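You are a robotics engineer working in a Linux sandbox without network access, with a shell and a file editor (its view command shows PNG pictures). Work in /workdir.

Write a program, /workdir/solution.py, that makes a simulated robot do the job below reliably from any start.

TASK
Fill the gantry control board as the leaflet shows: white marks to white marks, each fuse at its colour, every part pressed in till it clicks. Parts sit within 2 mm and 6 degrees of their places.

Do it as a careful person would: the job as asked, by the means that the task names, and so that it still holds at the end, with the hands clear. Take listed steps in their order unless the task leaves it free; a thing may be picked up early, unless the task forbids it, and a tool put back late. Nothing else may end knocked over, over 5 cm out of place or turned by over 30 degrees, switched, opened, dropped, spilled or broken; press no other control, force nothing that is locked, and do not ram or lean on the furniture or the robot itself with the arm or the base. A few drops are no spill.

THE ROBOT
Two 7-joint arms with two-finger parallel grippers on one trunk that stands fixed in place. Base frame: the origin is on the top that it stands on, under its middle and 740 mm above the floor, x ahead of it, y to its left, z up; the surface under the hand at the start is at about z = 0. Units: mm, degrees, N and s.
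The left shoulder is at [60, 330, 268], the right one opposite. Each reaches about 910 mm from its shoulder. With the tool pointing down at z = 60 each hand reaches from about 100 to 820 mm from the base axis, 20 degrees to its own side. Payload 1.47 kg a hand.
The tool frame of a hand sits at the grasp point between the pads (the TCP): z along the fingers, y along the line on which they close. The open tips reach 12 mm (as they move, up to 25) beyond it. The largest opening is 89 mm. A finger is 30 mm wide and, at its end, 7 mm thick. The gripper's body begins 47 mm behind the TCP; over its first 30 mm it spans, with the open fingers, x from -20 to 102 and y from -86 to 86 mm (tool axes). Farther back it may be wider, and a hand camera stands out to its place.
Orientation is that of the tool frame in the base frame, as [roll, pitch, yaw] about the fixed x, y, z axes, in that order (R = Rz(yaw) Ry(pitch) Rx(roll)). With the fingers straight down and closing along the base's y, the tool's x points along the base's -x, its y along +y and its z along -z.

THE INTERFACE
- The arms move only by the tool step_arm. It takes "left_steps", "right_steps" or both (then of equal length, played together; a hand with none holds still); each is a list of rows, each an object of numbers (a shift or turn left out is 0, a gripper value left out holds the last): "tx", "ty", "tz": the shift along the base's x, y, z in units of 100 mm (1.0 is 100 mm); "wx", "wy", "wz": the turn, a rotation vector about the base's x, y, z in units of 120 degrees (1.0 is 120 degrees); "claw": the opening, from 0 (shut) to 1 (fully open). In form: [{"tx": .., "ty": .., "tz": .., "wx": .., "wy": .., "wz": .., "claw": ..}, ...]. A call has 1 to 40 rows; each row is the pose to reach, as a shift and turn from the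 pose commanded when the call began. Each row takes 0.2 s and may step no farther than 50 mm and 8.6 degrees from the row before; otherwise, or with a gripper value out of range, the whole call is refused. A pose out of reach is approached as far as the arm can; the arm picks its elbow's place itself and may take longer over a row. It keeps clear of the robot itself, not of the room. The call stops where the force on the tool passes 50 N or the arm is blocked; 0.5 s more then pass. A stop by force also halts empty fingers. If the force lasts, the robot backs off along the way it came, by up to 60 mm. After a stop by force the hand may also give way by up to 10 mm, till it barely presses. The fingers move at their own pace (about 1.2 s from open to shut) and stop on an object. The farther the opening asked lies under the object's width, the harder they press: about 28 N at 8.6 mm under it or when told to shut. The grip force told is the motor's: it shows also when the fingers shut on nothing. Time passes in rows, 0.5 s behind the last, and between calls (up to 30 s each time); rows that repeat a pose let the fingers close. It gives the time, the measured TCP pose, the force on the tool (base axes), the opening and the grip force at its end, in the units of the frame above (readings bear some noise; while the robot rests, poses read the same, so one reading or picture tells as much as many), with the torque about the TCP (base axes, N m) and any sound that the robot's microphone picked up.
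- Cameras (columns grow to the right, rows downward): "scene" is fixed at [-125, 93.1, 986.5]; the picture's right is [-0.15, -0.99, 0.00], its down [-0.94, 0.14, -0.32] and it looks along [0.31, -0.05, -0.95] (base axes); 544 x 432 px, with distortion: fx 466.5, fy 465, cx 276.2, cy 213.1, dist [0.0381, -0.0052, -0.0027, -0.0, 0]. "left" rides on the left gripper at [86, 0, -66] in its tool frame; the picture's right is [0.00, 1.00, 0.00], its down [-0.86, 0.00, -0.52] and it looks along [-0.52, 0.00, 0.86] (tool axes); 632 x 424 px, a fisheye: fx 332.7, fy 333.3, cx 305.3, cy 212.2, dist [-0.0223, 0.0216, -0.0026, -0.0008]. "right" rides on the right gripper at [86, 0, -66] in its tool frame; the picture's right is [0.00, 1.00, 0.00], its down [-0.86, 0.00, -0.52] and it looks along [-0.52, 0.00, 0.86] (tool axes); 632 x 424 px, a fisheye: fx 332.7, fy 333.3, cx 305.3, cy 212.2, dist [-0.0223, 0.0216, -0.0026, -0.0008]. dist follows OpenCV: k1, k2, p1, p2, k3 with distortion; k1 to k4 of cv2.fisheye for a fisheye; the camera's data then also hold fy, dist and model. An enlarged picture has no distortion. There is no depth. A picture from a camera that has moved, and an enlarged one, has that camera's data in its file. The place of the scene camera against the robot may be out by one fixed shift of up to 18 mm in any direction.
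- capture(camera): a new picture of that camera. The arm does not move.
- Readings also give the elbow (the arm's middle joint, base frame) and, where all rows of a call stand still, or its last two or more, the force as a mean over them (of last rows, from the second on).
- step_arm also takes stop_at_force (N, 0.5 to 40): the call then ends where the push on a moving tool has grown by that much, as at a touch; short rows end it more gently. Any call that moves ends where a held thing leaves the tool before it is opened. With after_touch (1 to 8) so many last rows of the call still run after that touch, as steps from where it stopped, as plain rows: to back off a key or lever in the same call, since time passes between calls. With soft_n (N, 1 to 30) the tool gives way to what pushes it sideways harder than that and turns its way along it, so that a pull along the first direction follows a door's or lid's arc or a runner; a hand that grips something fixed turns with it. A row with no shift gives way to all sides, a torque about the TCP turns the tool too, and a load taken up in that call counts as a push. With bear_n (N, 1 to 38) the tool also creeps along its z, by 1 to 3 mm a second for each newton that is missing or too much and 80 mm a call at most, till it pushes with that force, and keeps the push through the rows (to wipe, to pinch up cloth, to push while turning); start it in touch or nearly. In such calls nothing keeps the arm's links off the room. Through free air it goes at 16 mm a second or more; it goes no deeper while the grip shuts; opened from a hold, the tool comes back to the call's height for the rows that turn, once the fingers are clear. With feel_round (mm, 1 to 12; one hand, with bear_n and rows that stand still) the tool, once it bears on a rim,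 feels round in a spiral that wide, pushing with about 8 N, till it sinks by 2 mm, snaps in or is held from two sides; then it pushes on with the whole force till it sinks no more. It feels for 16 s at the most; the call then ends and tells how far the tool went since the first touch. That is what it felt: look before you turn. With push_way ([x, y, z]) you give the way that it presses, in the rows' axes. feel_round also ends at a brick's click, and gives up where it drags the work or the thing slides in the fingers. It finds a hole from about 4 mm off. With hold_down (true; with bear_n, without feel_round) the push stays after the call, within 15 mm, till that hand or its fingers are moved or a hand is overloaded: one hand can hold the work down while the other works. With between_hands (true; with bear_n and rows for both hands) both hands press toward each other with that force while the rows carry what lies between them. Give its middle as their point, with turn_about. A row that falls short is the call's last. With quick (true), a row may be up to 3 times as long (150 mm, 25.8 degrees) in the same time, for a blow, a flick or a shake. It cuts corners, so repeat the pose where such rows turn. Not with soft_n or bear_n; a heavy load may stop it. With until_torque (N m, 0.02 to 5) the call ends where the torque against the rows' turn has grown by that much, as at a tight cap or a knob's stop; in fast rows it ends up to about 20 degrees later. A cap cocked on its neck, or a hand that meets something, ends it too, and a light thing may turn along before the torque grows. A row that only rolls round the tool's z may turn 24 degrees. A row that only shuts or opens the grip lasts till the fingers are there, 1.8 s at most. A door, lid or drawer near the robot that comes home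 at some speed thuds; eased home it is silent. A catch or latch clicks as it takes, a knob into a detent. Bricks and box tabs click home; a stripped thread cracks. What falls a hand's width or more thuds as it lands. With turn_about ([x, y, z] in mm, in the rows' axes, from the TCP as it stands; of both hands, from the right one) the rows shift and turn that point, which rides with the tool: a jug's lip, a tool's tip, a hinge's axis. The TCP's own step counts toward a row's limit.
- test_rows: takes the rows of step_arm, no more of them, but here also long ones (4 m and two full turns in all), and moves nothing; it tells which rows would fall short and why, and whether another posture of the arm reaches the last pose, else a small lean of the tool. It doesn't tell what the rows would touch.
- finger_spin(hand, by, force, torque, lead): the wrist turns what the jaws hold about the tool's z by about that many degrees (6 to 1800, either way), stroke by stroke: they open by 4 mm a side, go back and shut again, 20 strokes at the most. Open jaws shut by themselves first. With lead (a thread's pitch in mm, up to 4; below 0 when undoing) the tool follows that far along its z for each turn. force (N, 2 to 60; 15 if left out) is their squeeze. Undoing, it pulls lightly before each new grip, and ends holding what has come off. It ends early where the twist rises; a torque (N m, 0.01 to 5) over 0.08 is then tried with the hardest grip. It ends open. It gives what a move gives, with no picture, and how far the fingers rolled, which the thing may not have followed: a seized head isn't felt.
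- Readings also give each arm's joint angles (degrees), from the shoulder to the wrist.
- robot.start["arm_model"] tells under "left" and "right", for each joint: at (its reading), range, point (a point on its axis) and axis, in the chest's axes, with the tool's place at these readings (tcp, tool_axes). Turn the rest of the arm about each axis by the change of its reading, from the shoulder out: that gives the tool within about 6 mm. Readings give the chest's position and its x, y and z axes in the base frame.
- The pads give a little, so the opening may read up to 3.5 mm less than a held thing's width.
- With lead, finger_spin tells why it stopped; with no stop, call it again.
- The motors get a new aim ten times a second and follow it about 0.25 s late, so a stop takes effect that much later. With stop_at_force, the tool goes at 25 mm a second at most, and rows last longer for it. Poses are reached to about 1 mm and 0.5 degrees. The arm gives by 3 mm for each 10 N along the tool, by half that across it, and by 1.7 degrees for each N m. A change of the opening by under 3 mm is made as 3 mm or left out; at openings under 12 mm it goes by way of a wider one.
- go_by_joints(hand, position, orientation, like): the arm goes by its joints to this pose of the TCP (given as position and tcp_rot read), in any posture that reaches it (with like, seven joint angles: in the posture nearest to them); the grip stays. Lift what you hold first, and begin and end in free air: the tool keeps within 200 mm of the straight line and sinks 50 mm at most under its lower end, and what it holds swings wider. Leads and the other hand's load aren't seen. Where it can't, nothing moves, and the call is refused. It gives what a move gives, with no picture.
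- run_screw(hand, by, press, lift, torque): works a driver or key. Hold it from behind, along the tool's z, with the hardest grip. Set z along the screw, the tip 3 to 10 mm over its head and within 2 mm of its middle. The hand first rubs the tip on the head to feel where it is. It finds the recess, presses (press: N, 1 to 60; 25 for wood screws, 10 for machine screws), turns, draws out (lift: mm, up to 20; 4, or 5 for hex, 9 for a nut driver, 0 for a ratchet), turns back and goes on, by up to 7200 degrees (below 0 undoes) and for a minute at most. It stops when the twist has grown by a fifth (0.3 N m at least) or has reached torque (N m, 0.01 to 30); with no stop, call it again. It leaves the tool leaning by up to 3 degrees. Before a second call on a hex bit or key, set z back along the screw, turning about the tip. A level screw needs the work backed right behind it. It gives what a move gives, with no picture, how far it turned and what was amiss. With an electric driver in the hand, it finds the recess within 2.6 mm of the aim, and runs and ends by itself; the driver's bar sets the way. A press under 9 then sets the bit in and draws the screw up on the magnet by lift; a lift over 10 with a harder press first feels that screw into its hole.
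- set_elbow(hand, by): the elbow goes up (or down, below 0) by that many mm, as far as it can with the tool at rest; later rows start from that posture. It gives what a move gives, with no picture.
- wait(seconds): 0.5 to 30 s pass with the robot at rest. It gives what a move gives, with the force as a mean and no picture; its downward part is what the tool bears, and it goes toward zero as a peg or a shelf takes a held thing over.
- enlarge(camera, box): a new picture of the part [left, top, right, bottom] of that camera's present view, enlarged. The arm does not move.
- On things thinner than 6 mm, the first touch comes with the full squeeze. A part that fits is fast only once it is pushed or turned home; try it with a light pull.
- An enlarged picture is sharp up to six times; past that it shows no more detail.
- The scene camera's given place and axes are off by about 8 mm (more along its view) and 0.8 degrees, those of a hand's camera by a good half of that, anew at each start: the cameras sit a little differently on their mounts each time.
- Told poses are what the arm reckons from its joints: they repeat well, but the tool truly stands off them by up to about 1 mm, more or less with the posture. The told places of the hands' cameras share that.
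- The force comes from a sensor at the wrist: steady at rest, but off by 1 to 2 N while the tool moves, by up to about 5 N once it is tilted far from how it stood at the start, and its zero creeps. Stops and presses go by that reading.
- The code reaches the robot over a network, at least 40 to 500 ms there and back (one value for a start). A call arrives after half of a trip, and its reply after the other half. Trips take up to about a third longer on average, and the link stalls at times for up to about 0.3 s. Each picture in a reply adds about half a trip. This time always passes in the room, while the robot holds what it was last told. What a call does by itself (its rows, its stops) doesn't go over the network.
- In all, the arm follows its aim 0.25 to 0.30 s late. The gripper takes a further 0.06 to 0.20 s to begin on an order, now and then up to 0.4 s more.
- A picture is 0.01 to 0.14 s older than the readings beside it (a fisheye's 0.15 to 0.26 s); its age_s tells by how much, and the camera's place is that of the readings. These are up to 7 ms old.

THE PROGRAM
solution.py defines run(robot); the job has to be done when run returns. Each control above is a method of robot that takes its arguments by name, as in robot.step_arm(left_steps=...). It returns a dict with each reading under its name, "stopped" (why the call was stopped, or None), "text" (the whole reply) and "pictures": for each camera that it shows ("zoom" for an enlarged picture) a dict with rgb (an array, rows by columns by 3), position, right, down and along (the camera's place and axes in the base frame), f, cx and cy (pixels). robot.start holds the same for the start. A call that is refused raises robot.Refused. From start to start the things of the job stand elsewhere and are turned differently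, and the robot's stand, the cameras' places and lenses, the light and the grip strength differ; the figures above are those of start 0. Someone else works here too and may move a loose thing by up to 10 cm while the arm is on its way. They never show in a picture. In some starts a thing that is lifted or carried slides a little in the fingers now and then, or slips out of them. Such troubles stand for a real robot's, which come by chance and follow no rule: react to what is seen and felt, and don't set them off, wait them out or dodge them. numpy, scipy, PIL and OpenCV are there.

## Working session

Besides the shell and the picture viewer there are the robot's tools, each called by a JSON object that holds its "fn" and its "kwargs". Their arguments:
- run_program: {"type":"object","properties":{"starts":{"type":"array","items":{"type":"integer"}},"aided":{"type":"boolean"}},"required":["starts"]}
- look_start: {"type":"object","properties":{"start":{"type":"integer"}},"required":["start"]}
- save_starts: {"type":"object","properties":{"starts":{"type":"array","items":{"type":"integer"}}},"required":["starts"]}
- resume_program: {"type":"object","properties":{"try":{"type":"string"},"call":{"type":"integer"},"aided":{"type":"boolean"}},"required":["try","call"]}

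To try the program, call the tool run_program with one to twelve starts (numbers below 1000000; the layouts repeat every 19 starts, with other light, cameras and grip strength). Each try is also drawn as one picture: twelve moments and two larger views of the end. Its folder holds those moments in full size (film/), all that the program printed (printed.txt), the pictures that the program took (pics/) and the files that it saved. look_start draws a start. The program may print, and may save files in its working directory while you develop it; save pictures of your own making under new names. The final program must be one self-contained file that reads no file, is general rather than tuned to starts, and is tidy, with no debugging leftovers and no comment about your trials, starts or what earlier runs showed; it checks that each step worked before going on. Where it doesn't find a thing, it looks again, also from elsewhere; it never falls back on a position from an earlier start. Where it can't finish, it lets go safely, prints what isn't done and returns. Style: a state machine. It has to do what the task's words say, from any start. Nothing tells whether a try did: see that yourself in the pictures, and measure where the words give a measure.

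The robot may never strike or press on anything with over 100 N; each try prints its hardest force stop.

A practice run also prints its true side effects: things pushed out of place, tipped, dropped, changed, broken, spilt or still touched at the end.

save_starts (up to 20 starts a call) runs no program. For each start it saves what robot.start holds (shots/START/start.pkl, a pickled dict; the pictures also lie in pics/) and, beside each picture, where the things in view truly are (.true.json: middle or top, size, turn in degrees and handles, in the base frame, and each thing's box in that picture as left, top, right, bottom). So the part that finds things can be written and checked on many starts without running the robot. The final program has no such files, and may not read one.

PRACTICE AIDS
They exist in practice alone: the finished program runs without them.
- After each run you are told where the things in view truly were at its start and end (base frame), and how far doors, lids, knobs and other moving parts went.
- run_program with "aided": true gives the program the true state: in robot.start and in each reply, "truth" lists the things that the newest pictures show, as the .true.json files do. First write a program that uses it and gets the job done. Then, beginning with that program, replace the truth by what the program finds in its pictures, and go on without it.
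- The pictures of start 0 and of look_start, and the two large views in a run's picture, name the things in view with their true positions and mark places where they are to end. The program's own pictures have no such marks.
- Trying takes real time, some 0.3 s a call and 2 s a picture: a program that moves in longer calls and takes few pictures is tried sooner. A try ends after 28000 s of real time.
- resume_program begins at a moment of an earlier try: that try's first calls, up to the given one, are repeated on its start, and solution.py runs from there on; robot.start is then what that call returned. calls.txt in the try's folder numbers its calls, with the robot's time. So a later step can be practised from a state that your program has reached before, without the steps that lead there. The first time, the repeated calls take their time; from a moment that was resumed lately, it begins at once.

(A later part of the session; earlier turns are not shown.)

```bash
cd /workdir; wc -l src/*.py; cat dev/t_kin.py
```

```text
   107 src/a_geometry.py
   176 src/b_shape.py
   181 src/c_kit.py
   154 src/d_vision.py
   123 src/e_body.py
   150 src/f_rig.py
   257 src/g_bench.py
   364 src/h_finding.py
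   139 src/i_scout.py
   246 src/j_grasp.py
   244 src/k_hands.py
   181 src/l_job.py
  2322 total
"""the whole job on a kinematic stand-in for the robot, with true places instead of vision"""
from lib import *
import traceback
def true_bench(s):
    T=truth(s); N={t['name']:t for t in T}
    off=np.array(N['white puzzle piece']['centre'][:2])-(380,-368) if 'white puzzle piece' in N else np.array(N['dark output flange']['centre'][:2])-(302,550)
    board=shift(*(off+(295,40))); h=N['pink parts holder']
    holder=shift(*h['centre'][:2])@turn(Z,h['yaw']+90)
    if 'control board leaflet' in N: l=N['control board leaflet']; leaflet=shift(*l['centre'][:2])@turn(Z,wrap(2*(l['yaw']+90))/2)@shift(-96)
    else: leaflet=board@shift(185,0)
    parts=[]
    for k,t in true_parts(s):
        R=turn(Z,t['yaw']+90)
        if t['tilt']>45: R=R@(turn(X,90) if 'fuse' in k.name else turn(Y,90))
        p=about_middle(k.shape,R,t['centre']); low=apply(p,k.shape.hull)[:,2].min(); f=max(t['foot_top_z'][0],0)
        parts.append(Part(k,moved(p,(f-low)*Z),.9))
    return board,leaflet,holder,parts
class Fake:
    class Refused(Exception): pass
    def __init__(s,n):
        s.start=pickle.load(open(f'/workdir/shots/{n}/start.pkl','rb')); s.arms={h:Arm(h,s.start) for h in HANDS}
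        s.j={h:np.array(s.start[h+'_joint angles'],float) for h in HANDS}; s.w={h:88. for h in HANDS}; s.t=0; s.job=None; s.worst={}
        s.p={h:s.arms[h].pose(s.j[h]) for h in HANDS}
    def reply(s):
        r={'stopped':None,'time':s.t}
        for h in HANDS:
            a=pose_arguments(s.p[h]); r.update({h+'_position':a['position'],h+'_tcp_rot':a['orientation'],h+'_joint angles':s.j[h].tolist(),h+'_gripper_width':s.w[h]})
        return r
    def clear(s,h,j):
        m=s.job.mover; b=hand_boxes(s.w[h]); return min(m.room_between(h,j,b,s.j[OTHER[h]],hand_boxes(s.w[OTHER[h]]))+3,m.own_room(h,j,b)+13)
    def go_by_joints(s,hand,position,orientation,like):
        pose=frame(Rotation.from_euler('xyz',orientation,degrees=True).as_matrix(),position); j=s.arms[hand].solve(pose,like)
        if j is None: j=np.array(like) if gap(s.arms[hand].pose(like),pose)[0]<1 else None
        if j is None or min(s.clear(hand,x) for x in np.linspace(s.j[hand],j,12))<0: print('      refused',hand,np.round(position)); raise s.Refused('no way')
        s.t+=1+np.abs(j-s.j[hand]).max()/42; s.j[hand]=j; s.p[hand]=pose; return s.reply()
    def play(s,k):
        h='left' if 'left_steps' in k else 'right'; j=s.j[h]; pose=s.p[h]
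        for row in k[h+'_steps']:
            v=np.array([row.get(a,0) for a in ('tx','ty','tz','wx','wy','wz')])*np.repeat((100,120),3); d=twist(v)
            if not v.any(): continue
            pose=frame(d[:3,:3]@s.p[h][:3,:3],s.p[h][:3,3]+v[:3]); j=s.arms[h].solve(pose,j)
            if j is None or s.clear(h,j)<0: return h,None,None
        return h,j,pose
    def test_rows(s,**k): return {'text':'every row is in reach' if s.play(k)[1] is not None else 'short'}
    def step_arm(s,**k):
        h,j,pose=s.play(k); s.t+=.5+.2*len(k[h+'_steps'])
        if j is not None: s.j[h],s.p[h]=j,pose
        c=k[h+'_steps'][0].get('claw')
        if c is not None: s.w[h]=c*89 or s.width; s.t+=.8
        return s.reply()
def simulate(n,verbose=False):
    robot=Fake(n); job=robot.job=Job(robot); board,leaflet,holder,parts=true_bench(n); b=job.bench; H=job.hands; log=[]
    def survey():
        if b.board is None:
            for hand,spot in Scout.TILES:
                if not works(job.mover.face,hand,spot,430,(0,15,30),range(0,360,60),range(0,360,90)): log.append(f'  no tile {hand} {spot}')
            b.board=board; looks=[]
            job.scout.look=lambda h,*a: looks.append(h); globals()['calibrate']=lambda v,bd:(bd,job.rig.correction); import lib; lib.calibrate=globals()['calibrate']
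            job.scout.calibrate_cameras(); log.append(f'  stations {looks.count("left")}+{looks.count("right")} t={robot.t:.0f}')
            b.leaflet,b.holder,b.loose=leaflet,holder,parts
    job.scout.survey=survey
    import lib
    lib.measure=lambda views,kind,middle,bench:(len(views)<2 and log.append('  one view only'),next(replace(p) for p in b.loose if norm(p.middle-middle)<1))[1]
    job.scout.look=lambda *a:None
    def hover(part,move):
        job.rig.grip(move.hand,move.grasp.opening); job.mover.go(*H.short_of(move,-STANDOFF*move.pose[:3,2])); robot.width=move.grasp.hold.width
        log.append(f'  {job.socket.name:9} {part.middle.round()} {move.hand} cost {move.cost:.1f} tilt {lean(-move.pose[:3,2]):.0f} A{move.grasp.contact():.0f} +{move.grasp.opening-move.grasp.hold.width:.0f} other j1 {robot.j[OTHER[move.hand]][0]:.0f}'+(' spare' if move.grasp.hold.spare else '')); return part
    H.hover_over=hover; H.measure_held=lambda *a:None; H.sight_socket=lambda so,move,*a:move.pose; H.height_in=lambda so:0
    def take(taking):
        H.adjust(taking.hand,taking.pose@shift(z=-STANDOFF)); H.close_in(taking.hand,taking.pose); robot.width=taking.grasp.hold.width; log[-1]+=' PASS'; return H.shut_on(taking.hand,H.held(),taking.grasp)
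    H.take_over=take
    def bear(hand,*a,**k): job.rig.glide(hand,job.move.pose); return True
    job.rig.bear=bear
    old=H.lay_down
    def lay(m):
        p=old(m); log[-1]+=' LAY'; k=p.kind
        if lean(p.pose[:3,2])<50: p.pose=axes(p.pose[:3,0],Z,p.pose[:3,3])
        return b.grounded(p) if False else replace(p,pose=moved(p.pose,-apply(p.pose,k.shape.hull)[:,2].min()*Z))
    H.lay_down=lay
    t=time.time(); job.run()
    print(f'== {n}: {len(job.done)} done, robot {robot.t:.0f} s, cpu {time.time()-t:.0f} s')
    for l in log:
        if verbose or not('cost' in l) or float(l.split('cost ')[1].split()[0])>8 or 'LAY' in l: print(l)
    sys.stdout.flush()
if __name__=='__main__':
    for n in eval(sys.argv[1]): simulate(n,len(sys.argv)>2)
```

```bash
cd /workdir; cat src/a_geometry.py src/b_shape.py src/c_kit.py
```

```text
"""Fill the gantry control board as its leaflet shows.

Parts are found by colour and measured by fitting their shapes to the edges in
the hand cameras' pictures. A part that lies on its side is passed from hand to
hand, so that every part goes into its socket from straight above. Lengths are
in mm, angles in degrees unless a name says otherwise, poses are 4 x 4 matrices.
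"""
import itertools
import warnings
from dataclasses import dataclass, field, replace
from functools import lru_cache, partial

import cv2
import numpy as np
from scipy.optimize import least_squares
from scipy.sparse.csgraph import dijkstra
from scipy.spatial.transform import Rotation

X, Y, Z = np.eye(3)


# ---------------------------------------------------------------- geometry

def unit(v):
    v = np.asarray(v, float)
    return v / np.maximum(np.linalg.norm(v, axis=-1, keepdims=True), 1e-12)


def norm(v):
    return float(np.linalg.norm(v))


def frame(rotation=None, position=(0, 0, 0)):
    pose = np.eye(4)
    if rotation is not None:
        pose[:3, :3] = rotation
    pose[:3, 3] = position
    return pose


def shift(x=0.0, y=0.0, z=0.0):
    return frame(None, (x, y, z))


def turn(axis, degrees):
    return frame(cv2.Rodrigues(unit(axis) * np.radians(degrees))[0])


def axes(x, z, position=(0, 0, 0)):
    """The pose with this z axis and its x axis as near to x as can be."""
    z = unit(z)
    y = unit(np.cross(z, x))
    return frame(np.column_stack([np.cross(y, z), y, z]), position)


def inverse(pose):
    return frame(pose[:3, :3].T, -pose[:3, :3].T @ pose[:3, 3])


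def apply(pose, points):
    return np.asarray(points, float) @ pose[:3, :3].T + pose[:3, 3]


def squared_up(matrix):
    left, _, right = np.linalg.svd(matrix)
    return left @ right


def twist(step):
    """A pose from three shifts and a rotation vector in degrees."""
    return frame(cv2.Rodrigues(np.radians(step[3:6]))[0], step[:3])


def untwist(pose):
    return np.r_[pose[:3, 3], Rotation.from_matrix(pose[:3, :3]).as_rotvec(degrees=True)]


def gap(a, b):
    """How far two poses are apart, in mm and in degrees."""
    step = untwist(inverse(a) @ b)
    return norm(step[:3]), norm(step[3:])


def moved(pose, by):
    """The pose shifted along the base's axes."""
    return frame(None, by) @ pose


def placed(pose, position):
    return frame(pose[:3, :3], position)


def heading(v):
    return float(np.degrees(np.arctan2(v[1], v[0])))


def level(degrees):
    return np.array([np.cos(np.radians(degrees)), np.sin(np.radians(degrees)), 0.0])


def lean(v):
    """The angle between a direction and straight up."""
    return float(np.degrees(np.arccos(np.clip(unit(v)[2], -1, 1))))


def wrap(degrees):
    return (degrees + 180.0) % 360.0 - 180.0


# ------------------------------------------------------------------ shapes

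SHARP, SMOOTH, PAINT, BRIGHT, DARK = range(5)

# Colours as they show beside a table top of even grey.
PALETTE = {'table': (120, 120, 120), 'white': (215, 210, 195), 'metal': (180, 176, 168), 'pins': (120, 112, 90),
           'black': (50, 50, 48), 'navy': (45, 58, 125), 'shadow': (14, 24, 56), 'purple': (88, 45, 115),
           'green': (55, 135, 70), 'laminate': (35, 95, 55), 'brown': (105, 64, 38), 'pink': (210, 135, 150),
           'yellow': (205, 170, 45), 'blue': (50, 100, 185), 'red': (190, 45, 42), 'print': (95, 94, 90)}


def about(width, middle=0.0):
    return middle - width / 2, middle + width / 2


def block(x, y, z):
    """A box as one row: its middle, its half sizes and its nine axis figures."""
    spans = np.array([x, y, z], float)
    return np.r_[spans.mean(1), np.ptp(spans, axis=1) / 2, np.eye(3).ravel()]


def posed(pose, boxes):
    boxes = np.atleast_2d(boxes)
    return np.c_[apply(pose, boxes[:, :3]), boxes[:, 3:6], (pose[:3, :3] @ boxes[:, 6:].reshape(-1, 3, 3)).reshape(-1, 9)]


def box_gaps(first, second):
    """The distance, at least, between each pair of boxes; below 0 where they overlap."""
    a, b = first[:, 6:].reshape(-1, 1, 3, 3), second[:, 6:].reshape(1, -1, 3, 3)
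    half_a, half_b = first[:, None, 3:6], second[None, :, 3:6]
    rotation = a.transpose(0, 1, 3, 2) @ b
    size = np.abs(rotation)
    offset = ((second[None, :, :3] - first[:, None, :3])[..., None, :] @ a)[..., 0, :]
    along_a = np.abs(offset) - half_a - (size * half_b[..., None, :]).sum(-1)
    along_b = np.abs((offset[..., None] * rotation).sum(-2)) - half_b - (size * half_a[..., None]).sum(-2)
    p, q = [1, 2, 0], [2, 0, 1]
    across = (np.abs(offset[..., q, None] * rotation[..., p, :] - offset[..., p, None] * rotation[..., q, :])
              - half_a[..., p, None] * size[..., q, :] - half_a[..., q, None] * size[..., p, :]
              - half_b[..., None, p] * size[..., q] - half_b[..., None, q] * size[..., p])
    length = np.sqrt(np.maximum(1 - rotation ** 2, 1e-9))
    across = np.where(length > 0.05, across / length, -np.inf).max((-1, -2))
    apart = [np.where(g.max(-1) > 0, np.linalg.norm(np.maximum(g, 0), axis=-1), g.max(-1)) for g in (along_a, along_b)]
    return np.maximum(np.maximum(*apart), across)


def point_gaps(points, boxes):
    """The distance of each point from each box."""
    local = ((points[:, None] - boxes[None, :, :3])[..., None, :] @ boxes[:, 6:].reshape(-1, 3, 3))[..., 0, :]
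    return np.linalg.norm(np.maximum(np.abs(local) - boxes[:, 3:6], 0), axis=-1)


class Shape:
    """Convex solids with flat marks on them, and sample points along their edges."""

    def __init__(self):
        self.lines, self.faces, self.solids, self.corners, self.bumps = [], [], [], [], []

    def prism(self, colour, outline, bottom, top, radius=0.0, smooth=False, foot=True):
        """An upright solid on a counter-clockwise outline. Its edges are rounded by radius; a smooth
        solid has a sharp foot, and upright edges that show only in its silhouette."""
        outline = np.asarray(outline, float)
        low = np.c_[outline, np.full(len(outline), bottom)]
        high = np.c_[outline, np.full(len(outline), top)]
        walls = unit(np.cross(np.roll(low, -1, 0) - low, Z))
        faces, lower_radius = [(high, Z, colour), (low, -Z, colour)], 0.0 if smooth else radius
        for i, wall in enumerate(walls):
            j = (i + 1) % len(walls)
            self.lines.append((high[i], high[j], wall, Z, radius, SHARP))
            self.lines.append((low[i], high[i] - smooth * radius * Z, wall, walls[i - 1], lower_radius,
                               SMOOTH if smooth else SHARP))
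            if foot:
                self.lines.append((low[i], low[j], wall, -Z, lower_radius, SHARP))
            faces.append((np.array([low[i], low[j], high[j], high[i]]), wall, colour))
        self.faces.append(faces)
        limits = np.r_[(walls * low).sum(1), top - smooth * radius, -bottom]
        self.solids.append((np.vstack([walls, Z, -Z]), limits - 0.45 * lower_radius))
        self.corners.append(np.vstack([low, high]))
        return self

    def box(self, colour, x, y, z, **options):
        return self.prism(colour, [(x[0], y[0]), (x[1], y[0]), (x[1], y[1]), (x[0], y[1])], *z, **options)

    def bump(self, x, y, z):
        """A box that is in the fingers' way but has no clear edges."""
        self.bumps.append(block(x, y, z))
        return self

    def cylinder(self, colour, size, z, at=(0, 0), sides=24, **options):
        outline = [size / 2 * level(a)[:2] + at for a in np.arange(sides) * 360 / sides]
        return self.prism(colour, outline, *z, smooth=True, **options)

    def patch(self, colour, corners, normal, outlined=(0, 1, 2, 3)):
        """A flat mark on a face of the solid that was added last."""
        corners = np.asarray(corners, float)
        kind = {'white': BRIGHT, 'black': DARK, 'shadow': DARK}.get(colour, PAINT)
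        for i in outlined:
            a, b = corners[i], corners[(i + 1) % len(corners)]
            out = unit(np.cross(b - a, normal))
            self.lines.append((a, b, normal, out * np.sign(out @ (a - corners.mean(0))), 0.0, kind))
        self.faces[-1].append((corners, normal, colour))
        return self

    def mark(self, colour, x, y, z, facing=1, **options):
        """A rectangular mark; one of x, y and z is a number, the others are spans."""
        spans = [x, y, z]
        flat = next(i for i in range(3) if np.isscalar(spans[i]))
        a, b = (i for i in range(3) if i != flat)
        corners = np.full((4, 3), float(spans[flat]))
        corners[:, a] = np.array(spans[a])[[0, 1, 1, 0]]
        corners[:, b] = np.array(spans[b])[[0, 0, 1, 1]]
        return self.patch(colour, corners, facing * np.eye(3)[flat], **options)

    def finish(self, spacing=1.0):
        """Lay out the sample points and the tables that the other methods use."""
        a, b, first, second, radius, kind = (np.array(column) for column in zip(*self.lines))
        count = np.maximum(1, (np.linalg.norm(b - a, axis=1) / spacing - 0.7).astype(int))
        self.line = np.repeat(np.arange(len(a)), count)
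        self.share = np.concatenate([(np.arange(n) + 1.0) / (n + 1) for n in count])
        self.points = a[self.line] + (b - a)[self.line] * self.share[:, None]
        self.tangent = unit(b - a)[self.line]
        self.first, self.second = first[self.line], second[self.line]
        self.radius, self.kind = radius[self.line], kind[self.line]
        self.normals = np.vstack([normals for normals, _ in self.solids])
        self.offsets = np.concatenate([offsets for _, offsets in self.solids])
        self.starts = np.cumsum([0] + [len(offsets) for _, offsets in self.solids[:-1]])
        self.boxes = np.array([block(*zip(c.min(0), c.max(0))) for c in self.corners] + self.bumps)
        self.hull = np.vstack(self.corners)
        self.low, self.high = self.hull.min(0), self.hull.max(0)
        self.middle, self.span = (self.low + self.high) / 2, norm(self.high - self.low) / 2
        faces = [(solid, *face) for solid, faces in enumerate(self.faces) for face in faces]
        self.face_solid = np.array([face[0] for face in faces])
        self.face_corners = np.vstack([face[1] for face in faces])
        self.face_starts = np.cumsum([0] + [len(face[1]) for face in faces])
        self.face_normals = np.array([face[2] for face in faces])
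        self.face_colours = np.array([PALETTE[face[3]] for face in faces], float)
        return self

    def hides(self, points, eye):
        """Which of these points the solids hide from an eye (all in the shape's frame)."""
        rays = eye - points
        distance = np.linalg.norm(rays, axis=1, keepdims=True)
        depth = (self.offsets - 0.05 - points @ self.normals.T).astype(np.float32)
        slope = (rays / distance @ self.normals.T).astype(np.float32)
        slope[np.abs(slope) < 1e-6] = 1e-6
        reach = depth / slope
        enter = np.maximum.reduceat(np.where(slope < 0, reach, 0), self.starts, axis=1)
        leave = np.minimum.reduceat(np.where(slope > 0, reach, np.inf), self.starts, axis=1)
        return (np.maximum(enter, 0) + 0.1 < np.minimum(leave, distance)).any(1)

    def edges_from(self, eye):
        """The edge samples that show from an eye: their numbers, places and weights."""
        rays = unit(eye - self.points)
        first, second = (self.first * rays).sum(1), (self.second * rays).sum(1)
        outline = (first > 0) != (second > 0)
        crease = (first > 0.1) & (second > 0.1) & (self.kind == SHARP)
        index = np.flatnonzero(np.where(self.kind >= PAINT, first > 0.2, outline | crease))
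        corner = (self.first + self.second)[index]
        side = unit(np.cross(self.tangent[index], rays[index]))
        side *= np.sign((side * corner).sum(1))[:, None]
        side[crease[index]] = unit(corner[crease[index]])
        points = self.points[index] + self.radius[index, None] * (side - corner)
        weight = np.where(crease[index], np.where(self.radius[index] > 0, 0.15, 0.5), 1.0)
        free = ~self.hides(points, eye)
        return index[free], points[free], weight[free]

    def paint(self, canvas, pixels, eye, values):
        """Draw the faces that turn toward an eye (in the shape's frame), given their corners' pixels."""
        pixels = np.round(16 * np.clip(pixels, -3000, 3000)).astype(np.int32)
        front = ((eye - self.face_corners[self.face_starts[:-1]]) * self.face_normals).sum(1) > 0
        away = np.abs(eye[2] - self.boxes[:, 2]) + 0.01 * np.linalg.norm(eye - self.boxes[:, :3], axis=1)
        order = np.argsort(-away[self.face_solid], kind='stable')
        for i in order[front[order]]:
            cv2.fillConvexPoly(canvas, pixels[self.face_starts[i]:self.face_starts[i + 1]], values[i], cv2.LINE_8, 4)
        return canvas


# ----------------------------------------------------------------- the kit
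# A part's frame has its origin where it bears on its socket and, once it is
# seated, the board's axes. The board's frame lies on the table under its middle.

@dataclass(frozen=True)
class Hold:
    """Two opposite faces to grip: the axis across them, how far apart they are,
    their middle and their half sizes. A spare hold only serves to move the part."""
    axis: int
    width: float
    middle: tuple
    half: tuple
    spare: bool = False

    @property
    def points(self):
        grid = np.array(list(itertools.product(np.linspace(-0.92, 0.92, 12), repeat=2)))
        return self.middle + np.insert(grid, self.axis, 0, axis=1) * self.half

    @property
    def area(self):
        return 4 * np.delete(self.half, self.axis).prod()


@dataclass(eq=False)
class Kind:
    name: str
    shape: Shape
    colours: tuple
    holds: list
    rests: list
    grip_depth: float
    turns: tuple = (0,)
    round: bool = False


def processor_kind():
    shape = Shape().box('navy', about(50), about(22.1), (2.5, 4)).mark('white', (-24.35, -20.85), about(11.8), 4)
    for y in (-7.65, 7.65):
        shape.mark('pins', about(39), about(1, y), 4, outlined=()).bump(about(39), about(1, y), (4, 5.3))
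    shape.box('metal', about(26, -1), about(12), (4, 12.9), radius=0.5)
    shape.box('metal', (18.4, 24.7), about(7.7), (4, 7.6), radius=0.8)
    for y in (-7.65, 7.65):
        shape.box('pins', about(39), about(0.7, y), (-6, 0))
    holds = [Hold(1, 12, (-1, 0, 8.5), (13, 0, 4.4)), Hold(0, 26, (-1, 0, 10.5), (0, 6, 2.4), True),
             Hold(1, 22.1, (0, 0, 2), (25, 0, 2), True)]
    return Kind('processor', shape.finish(), ('navy',), holds, [Z], 6.8)


def driver_kind():
    shape = Shape().box('purple', about(23), about(20.2), (2.45, 4)).mark('white', (-10.7, -7.4), about(11.7), 4)
    for y in (-7.6, 7.6):
        shape.mark('pins', about(18.9), about(1, y), 4, outlined=()).bump(about(18.9), about(1, y), (4, 5.3))
    shape.box('blue', about(13.8, 1.5), about(12.25), (4, 6.5)).mark('shadow', about(13.8, 1.5), about(12), 6.5, outlined=())
    for y in (np.arange(5) - 2) * 2.77:
        shape.box('blue', about(13.8, 1.5), about(1.17, y), (6.5, 16.8), foot=False)
        for side in (-1, 1):
            if side * y < 5:
                shape.mark('shadow', about(13.8, 1.5), y + 0.585 * side, (6.5, 16.8), side, outlined=())
    for y in (-7.6, 7.6):
        shape.box('pins', about(18.9), about(0.7, y), (-6, 0))
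    holds = [Hold(1, 12.25, (1.5, 0, 10.4), (6.9, 0, 6.4)), Hold(0, 13.8, (1.5, 0, 10.4), (0, 6.1, 6.4)),
             Hold(1, 20.2, (0, 0, 2), (11.5, 0, 2), True), Hold(0, 23, (0, 0, 2), (0, 10, 2), True)]
    return Kind('driver', shape.finish(0.8), ('purple', 'blue'), holds, [Z], 10.0)


def terminal_kind():
    shape = Shape().box('green', about(13), about(22), (0, 15.9), radius=0.7)
    shape.mark('white', (-5.87, -3.73), about(19.2), 15.9).mark('white', -6.5, about(19.2), (10.6, 15), -1)
    for y in (np.arange(4) - 1.5) * 5.08:
        shape.mark('black', (3.04, 5.6), about(3.75, y), 15.9).mark('black', 6.5, about(3.75, y), (4, 11.05))
        shape.patch('white', [1.72 * level(a) + (-1.5, y, 15.9) for a in range(0, 360, 45)], Z, outlined=range(8))
    shape.prism('green', [(-3.3, -9), (1, -9), (3.5, -6.5), (3.5, 6.5), (1, 9), (-3.3, 9)], -8, 0)
    holds = [Hold(1, 22, (0, 0, 8), (6.5, 0, 8)), Hold(0, 13, (0, 0, 8), (0, 11, 8))]
    return Kind('terminal block', shape.finish(0.8), ('green',), holds, [Z, X, -X], 11.0)


STRIPE = (-126, -54)


def capacitor_kind():
    shape = Shape().cylinder('brown', 18, (0, 32), sides=36, radius=1.8)
    stripe = [9.12 * level(a) for a in np.linspace(*STRIPE, 7)]
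    for i, (a, b) in enumerate(zip(stripe, stripe[1:])):
        shape.patch('white', [a + 0.3 * Z, b + 0.3 * Z, b + 30.4 * Z, a + 30.4 * Z], unit(a + b),
                    outlined={0: (3,), 5: (1,)}.get(i, ()))
    shape.patch('metal', [7.25 * level(a) + 32 * Z for a in range(0, 360, 12)], Z, outlined=range(30))
    shape.cylinder('metal', 3.0, (-7, 0), (0, 4), sides=8).cylinder('metal', 1.8, (-7, 0), (0, -4), sides=8)
    holds = [Hold(1, 18, (0, 0, 15.5), (3, 0, 15.5))]
    rests = [level(a) for a in range(0, 360, 45)]
    return Kind('capacitor', shape.finish(0.8), ('brown',), holds, rests, 17.0, round=True)


def fuse_kind(colour):
    shape = Shape().box(colour, about(19), about(5.4), (0, 12.9), radius=0.5)
    for x in (-4.75, 4.75):
        shape.box('metal', about(5.4, x), about(0.7), (-6.95, 0))
    holds = [Hold(0, 19, (0, 0, 6.5), (0, 2.7, 6.4)), Hold(1, 5.4, (0, 0, 6.5), (9.5, 0, 6.4)),
             Hold(2, 19.85, (0, 0, 3), (7.5, 2.7, 0), True)]
    return Kind(colour + ' fuse', shape.finish(0.6), (colour,), holds, [Y], 8.0, turns=(0, 180))


def relay_kind():
    shape = Shape().box('black', about(27), about(27), (0, 25), radius=1.2).mark('white', (-11.9, -8.1), about(20.2), 25)
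    shape.mark('print', (0, 4), about(20), 25, outlined=())
    for y in (-8.45, 8.45):
        shape.box('pins', about(6.3), about(0.8, y), (-10, 0))
    shape.box('pins', about(0.8, 8.45), about(6.3), (-10, 0)).box('pins', about(6.3, -8.5), about(0.8), (-10, 0))
    holds = [Hold(1, 27, (0, 0, 12.5), (13.5, 0, 12.5)), Hold(0, 27, (0, 0, 12.5), (0, 13.5, 12.5))]
    return Kind('relay', shape.finish(), ('black',), holds, [Z], 15.0)


PROCESSOR, DRIVER, TERMINAL, CAPACITOR, RELAY = (
    make() for make in (processor_kind, driver_kind, terminal_kind, capacitor_kind, relay_kind))
YELLOW_FUSE, BLUE_FUSE, RED_FUSE = (fuse_kind(colour) for colour in ('yellow', 'blue', 'red'))
KINDS = [PROCESSOR, DRIVER, TERMINAL, CAPACITOR, YELLOW_FUSE, BLUE_FUSE, RED_FUSE, RELAY]
BOARD_TOP = 12.0


@dataclass(eq=False)
class Socket:
    name: str
    kind: Kind
    place: tuple
    size: tuple
    colour: str
    mark: tuple

    @property
    def seat(self):
        return shift(*self.place, BOARD_TOP + self.size[2])


# In the order of the leaflet's steps. A mark is its colour, offset and size.
SOCKETS = [
    Socket('PROCESSOR', PROCESSOR, (22, -98), (46, 21, 8), 'black', ('white', (-27.6, 0), (3.55, 21.2))),
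    *(Socket('DRIVER ' + name, DRIVER, (6, y), (25, 21, 8), 'black', ('white', (-17, 0), (3.55, 21.2)))
      for name, y in zip('XYZ', (85, 37, -11))),
    *(Socket('MOTOR ' + name, TERMINAL, (56, y), (13, 24, 10), 'green', ('white', (-11, 0), (3.55, 21.2)))
      for name, y in zip('XYZ', (85, 37, -11))),
    Socket('2200 uF', CAPACITOR, (32, -54), (20.8, 20.8, 9), 'white', ('white', (0, -15), (14.4, 3.2))),
    *(Socket(name, kind, (-50, y), (22, 9, 8.6), 'black', (kind.colours[0], (-16.2, 0), (4.5, 14.2)))
      for name, kind, y in (('20 A', YELLOW_FUSE, -74), ('15 A', BLUE_FUSE, -44), ('10 A', RED_FUSE, -14))),
    *(Socket('RELAY ' + name, RELAY, (-48, y), (30, 30, 12), 'white', ('white', (-19.6, 0), (3.55, 21.2)))
      for name, y in zip('AB', (88, 36))),
]


def board_shape(spacing):
    shape = Shape().box('laminate', about(160), about(240), (BOARD_TOP - 1.6, BOARD_TOP + 0.25), foot=False)
    for socket in SOCKETS:
        colour, offset, size = socket.mark
        shape.mark(colour, *(about(s, p + o) for s, p, o in zip(size, socket.place, offset)), BOARD_TOP + 0.25)
    for socket in SOCKETS:
        (x, y), height = socket.place, (BOARD_TOP, BOARD_TOP + socket.size[2])
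        if socket.kind.round:
            shape.cylinder(socket.colour, socket.size[0], height, (x, y), foot=False)
        else:
            shape.box(socket.colour, about(socket.size[0], x), about(socket.size[1], y), height, foot=False)
    return shape.finish(spacing)


BOARD, COARSE_BOARD = board_shape(1.2), board_shape(3.0)
BOARD_BOXES = np.vstack([BOARD.boxes[1:], block(about(160), about(240), (0, BOARD_TOP)),
                         block(about(166), about(251), (0, 4.5)),
                         *(block(about(7, x), about(7, y), (0, 8)) for x in (-44, 44) for y in (-122.5, 122.5)),
                         *(block(about(6, x), about(6, y), (0, BOARD_TOP + 3)) for x in (-75, 75) for y in (-115, 115))])
# What the arms keep out of, measured from the board: the wall, and the work of others at both sides.
SURROUNDINGS = np.array([block((405, 600), about(3000), (0, 1500)),
                         block((150, 405), (390, 1500), (0, 270)), block((150, 405), (-1500, -480), (0, 270)),
                         block((-400, 150), (600, 1500), (0, 160)), block((-400, 150), (-1500, -600), (0, 160))])
HOLDER = Shape().box('pink', about(96), about(132), (0, 16), radius=0.6).finish(3.0)

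# The leaflet's frame lies under the middle of its lower edge; the card leans back along x.
CARD_LEAN, CARD_SIZE = 30.0, (306.0, 420.0)
CARD_IN_LEAFLET = turn(Y, CARD_LEAN - 90)
CARD = Shape().box('white', (0, CARD_SIZE[0]), about(CARD_SIZE[1]), (-2, 0)).finish(6.0)
LEAFLET_BOXES = np.vstack([posed(CARD_IN_LEAFLET, block((0, CARD_SIZE[0]), about(CARD_SIZE[1] + 4), (-90, 3))),
                           block((60, 195), about(CARD_SIZE[1] + 4), (0, 80))])
```

```bash
cd /workdir; cat src/d_vision.py src/e_body.py
```

```text
# ------------------------------------------------------------------ vision

class View:
    """An undistorted picture with its camera's pose in the base frame."""

    def __init__(self, picture, camera, blockers=()):
        self.rgb = picture['rgb']
        self.f, self.centre = picture['f'], np.array([picture['cx'], picture['cy']])
        self.camera = camera
        self.blockers = list(blockers)
        self.size = np.array(self.rgb.shape[1::-1])
        self.smooth = cv2.GaussianBlur(self.rgb.astype(np.float32), (0, 0), 0.8)

    @property
    def eye(self):
        return self.camera[:3, 3]

    def project(self, points):
        local = apply(inverse(self.camera), points)
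        return self.f * local[..., :2] / np.maximum(local[..., 2:], 1e-3) + self.centre

    def rays(self, pixels):
        flat = (np.asarray(pixels, float) - self.centre) / self.f
        return np.concatenate([flat, np.ones_like(flat[..., :1])], -1) @ self.camera[:3, :3].T

    def at_height(self, pixels, z):
        rays = self.rays(pixels)
        return self.eye + rays * (z - self.eye[2]) / np.minimum(rays[..., 2:], -1e-3)

    def scale(self, point):
        """Pixels for each mm at this point."""
        return self.f / max(apply(inverse(self.camera), point)[2], 1.0)

    def shows(self, points, margin=3):
        """Which points lie in the picture with nothing known in front of them."""
        pixels = self.project(points)
        seen = ((pixels > margin) & (pixels < self.size - 1 - margin)).all(1)
        for shape, pose in self.blockers:
            if seen.any():
                back = inverse(pose)
                seen[seen] = ~shape.hides(apply(back, points[seen]), apply(back, self.eye))
        return seen

    def outlines_before(self, point):
        """The pixels of the corners of each known solid that is nearer than a point."""
        ray, distance = unit(point - self.eye), norm(point - self.eye)
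        for shape, pose in self.blockers:
            if norm(np.cross(apply(pose, shape.middle) - self.eye, ray)) < shape.span + 0.3 * distance:
                for corners in (apply(pose, corners) for corners in shape.corners):
                    if norm(corners.mean(0) - self.eye) < distance and ((corners - self.eye) @ self.camera[:3, 2]).min() > 5:
                        yield self.project(corners)

    def sample(self, image, pixels):
        return cv2.remap(image, pixels.astype(np.float32), None, cv2.INTER_LINEAR,
                         borderMode=cv2.BORDER_REPLICATE)


def told_camera(picture):
    rotation = np.column_stack([picture['right'], picture['down'], picture['along']])
    return frame(squared_up(rotation), picture['position'])


class Edges:
    """A shape's edge samples in one view, each with the picture's edges that cross its normal."""

    def __init__(self, view, shape, pose, reach):
        index, points, weight = shape.edges_from(apply(inverse(pose), view.eye))
        seen = view.shows(apply(pose, points))
        self.view, self.index, self.points, self.weight = view, index[seen], points[seen], weight[seen]
        self.scale = view.scale(apply(pose, self.points.mean(0) if seen.any() else shape.middle))
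        if not seen.any():
            return
        world = apply(pose, self.points)
        self.pixels = view.project(world)
        along = unit(view.project(world + 0.1 * shape.tangent[self.index] @ pose[:3, :3].T) - self.pixels)
        self.normal = along[:, ::-1] * (1, -1)
        outward = view.project(world + 0.1 * shape.second[self.index] @ pose[:3, :3].T) - self.pixels
        self.normal *= np.where((self.normal * outward).sum(1) < 0, -1, 1)[:, None]
        half = int(np.ceil(reach * self.scale)) + 3
        steps = np.arange(-half, half + 1)
        line = self.pixels[:, None] + steps[:, None] * self.normal[:, None]
        profile = sum(view.sample(view.smooth, line + aside * along[:, None]) for aside in (-1.5, 0, 1.5)) / 3
        slope = (profile[:, 2:] - profile[:, :-2]) / 2
        strength = np.linalg.norm(slope, axis=2)
        kind, rising = shape.kind[self.index, None], slope.sum(2) > 0
        wrong_way = ((kind == BRIGHT) & rising) | ((kind == DARK) & ~rising)
        before, here, after = strength[:, :-2], strength[:, 1:-1], strength[:, 2:]
        peak = (here > before) & (here >= after) & (here > 2.0) & ~wrong_way[:, 1:-1]
        self.offsets = steps[2:-2] + 0.5 * (before - after) / np.minimum(before - 2 * here + after, -1e-6)
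        relative = here / np.maximum((here * peak).max(1, keepdims=True), 1e-6)
        self.quality = peak * np.minimum(here / 6.0, 1.0) * np.minimum(0.25 + 1.5 * relative, 1.0)

    def match(self, pose, width):
        """For each sample at this pose: how far off its best edge lies (mm), and that match's worth."""
        now = ((self.view.project(apply(pose, self.points)) - self.pixels) * self.normal).sum(1)
        error = (self.offsets - now[:, None]) / self.scale
        worth = self.quality / (1 + (error / max(width, 0.6 / self.scale)) ** 2) ** 2
        best = (np.arange(len(error)), worth.argmax(1))
        return error[best], worth[best]

    def slopes(self, pose):
        """How each sample moves along its normal (mm) with a twist of the shape in its own frame."""
        to_camera = inverse(self.view.camera) @ pose
        local = apply(to_camera, self.points)
        pull = np.c_[self.normal, -(self.normal * local[:, :2]).sum(1) / local[:, 2]]
        pull = (pull * self.view.f / local[:, 2:] / self.scale) @ to_camera[:3, :3]
        return np.c_[pull, np.radians(np.cross(self.points, pull))]


@dataclass
class Fit:
    pose: np.ndarray
    support: float


def fit_edges(views, shape, pose, stiffness, reaches=(2.5, 1.2, 0.5)):
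    """Move a shape till its edges lie on those of the pictures. The
    stiffness (6 x 6, in the shape's frame) ties it to its first pose."""
    anchor, support = pose, 0.0
    for reach in reaches:
        found = [edges for edges in (Edges(view, shape, pose, reach) for view in views) if len(edges.index)]
        if sum(len(edges.index) for edges in found) < 12:
            return Fit(pose, 0.0)
        for width in reach * np.array([0.8, 0.55, 0.4, 0.3]):
            information, push = np.zeros((6, 6)), np.zeros(6)
            for edges in found:
                error, worth = edges.match(pose, width)
                slopes = edges.slopes(pose)
                weighted = slopes.T * (worth * edges.weight / (0.1 + 0.6 * width) ** 2)
                seen, pull = weighted @ slopes, weighted @ error
                # A shape's apparent size tells its distance only roughly.
                doubt = np.r_[0.15 / shape.span * (shape.middle - apply(inverse(pose), edges.view.eye)), 0, 0, 0]
                tied = seen @ doubt
                information += seen - np.outer(tied, tied) / (1 + doubt @ tied)
                push += pull - tied * (doubt @ pull) / (1 + doubt @ tied)
            astray = untwist(inverse(anchor) @ pose)
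            pose = pose @ twist(np.linalg.solve(information + stiffness, push - stiffness @ astray))
        support = (sum(edges.match(pose, 0.45)[1] @ edges.weight for edges in found)
                   / sum(edges.weight.sum() for edges in found))
    return Fit(pose, support)


def turned_stiffness(stiffness, pose):
    """A stiffness as it is for a shape that has this pose in the stiffness's frame."""
    both = np.kron(np.eye(2), pose[:3, :3])
    return both.T @ stiffness @ both


def spring(shifts, turns, pose=np.eye(4)):
    """The stiffness that allows these shifts (mm) and turns (degrees), given along
    the axes of a frame in which the shape has this pose."""
    return turned_stiffness(np.diag(1.0 / np.r_[np.broadcast_to(shifts, 3), np.broadcast_to(turns, 3)] ** 2), pose)


# ------------------------------------------------------- the robot's body

HANDS = ('left', 'right')
OTHER = {'left': 'right', 'right': 'left'}
SIDE = {'left': 1.0, 'right': -1.0}
FULL_OPENING = 89.0
PAD_HALF_WIDTH, FINGER_THICKNESS = 15.0, 7.0
CAMERA_IN_TOOL = frame(np.column_stack([Y, unit((-0.855, 0, -0.519)), unit((-0.519, 0, 0.855))]), (86, 0, -66))
MAST = np.array([block((-110, 44), about(80), (0, 45)), block((-110, 48), about(48), (0, 100)),
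                 block((-200, 0), about(48), (0, 1100))])
TABLE = block((-300, 900), about(2000), (-100, 0))[None]


def tip_reach(opening):
    """How far the fingertips stand beyond the TCP."""
    return 25.1 - 50 + np.sqrt(50 ** 2 - ((opening - 22) / 2) ** 2)


def finger_boxes(narrow, wide):
    """The room that the fingers take between two openings, in the tool's frame."""
    tip, inner, outer = tip_reach(np.clip(22, narrow, wide)), narrow / 2, wide / 2
    spans = [(about(2 * PAD_HALF_WIDTH), FINGER_THICKNESS, (tip - 41, tip)), (about(17), 12.5, (tip - 36, tip - 4.5))]
    return np.array([block(x, (side * inner, side * (outer + thickness)), z)
                     for x, thickness, z in spans for side in (1, -1)])


def palm_boxes(opening):
    """The gripper above its fingers, with the camera and the wrist, in the tool's frame."""
    return np.array([block(about(28), about(opening + 36), (-48, tip_reach(opening) - 34)),
                     block(about(18), about(104 + 0.8 * opening), (-88, -24)),
                     block((-26, 33), about(104), (-100, -44)), block((-37, 37), about(104), (-150, -100)),
                     block((-58, -26), about(42), (-120, -75)), block((72, 110), about(46), (-100, -55)),
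                     block((30, 85), about(14), (-128, -85))])


def finger_shape(opening):
    """What the fingers hide from a camera."""
    shape = Shape()
    for box in np.vstack([finger_boxes(opening, opening), palm_boxes(opening)[1:3]]):
        shape.box('black', *zip(box[:3] - box[3:6] - 1.0, box[:3] + box[3:6] + 1.0))
    return shape.finish(1000.0)


class Arm:
    """The kinematics of one arm, and balls that stand for its links."""

    # Each ball: the joints before it, its place when all joints read 0 (from the
    # arm's foot, y toward the robot's middle) and its radius.
    BALLS = ([(0, (0, 0, z), 73 if z < 60 else 66) for z in (10, 45, 85, 125, 160, 195)]
             + [(1, (0, y, z), 66) for y, z in ((0, 230), (-5, 270), (35, 268))]
             + [(2, (0, 72, z), 56) for z in (262, 305, 350, 395)] + [(2, (0, 15, 430), 56)]
             + [(3, (10, 0, 495), 52), (3, (52, 0, 561), 58), (4, (45, 55, 561), 50), (4, (45, -55, 561), 50)]
             + [(4, (-25, 0, z), 48) for z in (640, 690, 740)]
             + [(5, (-25, 0, 790), 48), (5, (-25, 0, 845), 58), (5, (-25, 35, 900), 48), (5, (-25, -35, 900), 48)]
             + [(6, (-101, 0, z), 46) for z in (880, 920, 960, 1000)])

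    def __init__(self, hand, start):
        model, chest = start['arm_model'][hand], np.array(start['chest position'])
        self.limits = np.array(model['range'], float)
        self.points, self.axes = np.array(model['point']) + chest, unit(model['axis'])
        links = self.links(-np.array(model['at']))
        self.tool = links[7] @ frame(squared_up(np.array(model['tool_axes']).T), np.array(model['tcp']) + chest)
        self.points = np.array([apply(link, point) for link, point in zip(links, self.points)])
        self.axes = np.array([link[:3, :3] @ axis for link, axis in zip(links, self.axes)])
        self.foot, self.side = self.points[0] * (1, 1, 0), SIDE[hand]
        self.ball_links = np.array([ball[0] for ball in self.BALLS])
        self.ball_places = np.array([ball[1] for ball in self.BALLS]) * (1, -self.side, 1) + self.foot
        self.radii = np.array([ball[2] for ball in self.BALLS], float)

    def links(self, joints):
        links = [np.eye(4)]
        for point, axis, angle in zip(self.points, self.axes, np.radians(joints)):
            rotation = cv2.Rodrigues(axis * angle)[0]
            links.append(links[-1] @ frame(rotation, point - rotation @ point))
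        return np.array(links)

    def pose(self, joints):
        return self.links(joints)[7] @ self.tool

    def balls(self, joints):
        links = self.links(joints)[self.ball_links]
        return (links[:, :3, :3] @ self.ball_places[..., None])[..., 0] + links[:, :3, 3]

    def solve(self, pose, near=None):
        """Joint angles for a tool pose, well inside their limits, or None. Without
        angles to stay near, the elbow is up and the wrist as straight as it can be."""
        if near is not None:
            return self.settle(pose, np.array(near, float), False)
        wrist = pose[:3, 3] - 220 * pose[:3, 2] - self.foot
        far = norm(wrist[:2])
        joints = np.array([-self.side * heading(wrist), (far - 330) / 8, 0, np.clip(215 - far / 4.5, 60, 170), 0, 50, 0])
        flange = self.links(joints)[4][:3, :3].T @ pose[:3, 2]
        options = []
        for roll, bend in itertools.product(range(-120, 121, 30), range(-20, 141, 20)):
            trial = np.r_[0, 0, 0, 0, roll, bend]
            direction = turn(self.axes[4], roll)[:3, :3] @ turn(self.axes[5], bend)[:3, :3] @ self.tool[:3, 2]
            options.append((direction @ flange - abs(roll) / 3000, trial[4], trial[5]))
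        joints[4:6] = max(options)[1:]
        rest = self.pose(joints)[:3, :3].T @ pose[:3, 0]
        joints[6] = heading(rest) * np.sign(self.axes[6] @ self.tool[:3, 2])
        return self.settle(pose, joints, True)

    def settle(self, pose, joints, straighten):
        ease = np.array([1, 1, 0.5, 1, 0.8, 1, 1])
        for count in range(40):
            links = self.links(joints)
            now = links[7] @ self.tool
            error = np.r_[(pose - now)[:3, 3] / 300, cv2.Rodrigues(pose[:3, :3] @ now[:3, :3].T)[0].ravel()]
            shaping = straighten and count < 8
            if norm(error) < 1e-3 and not shaping:
                inside = (joints > self.limits[:, 0] + (6, 4, 6, 8, 6, 4, 8)) & (joints < self.limits[:, 1] - (6, 4, 6, 3, 6, 4, 8))
                return joints if inside.all() else None
            spin = (links[:7, :3, :3] @ self.axes[..., None])[..., 0]
            pivots = (links[:7, :3, :3] @ self.points[..., None])[..., 0] + links[:7, :3, 3]
            slopes = np.c_[np.cross(spin, now[:3, 3] - pivots) / 300, spin].T * ease
            wish = -np.radians(joints) * (0, 0, 0.8, 0, 0.05, 0, 0) * shaping
            step = wish + slopes.T @ np.linalg.solve(slopes @ slopes.T + 1e-4 * np.eye(6), error - slopes @ wish)
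            joints = joints + np.degrees(ease * step * min(1.0, 0.5 / max(np.abs(step).max(), 1e-9)))
            if straighten:
                joints[[0, 2, 4, 6]] = wrap(joints[[0, 2, 4, 6]])
        return None
```

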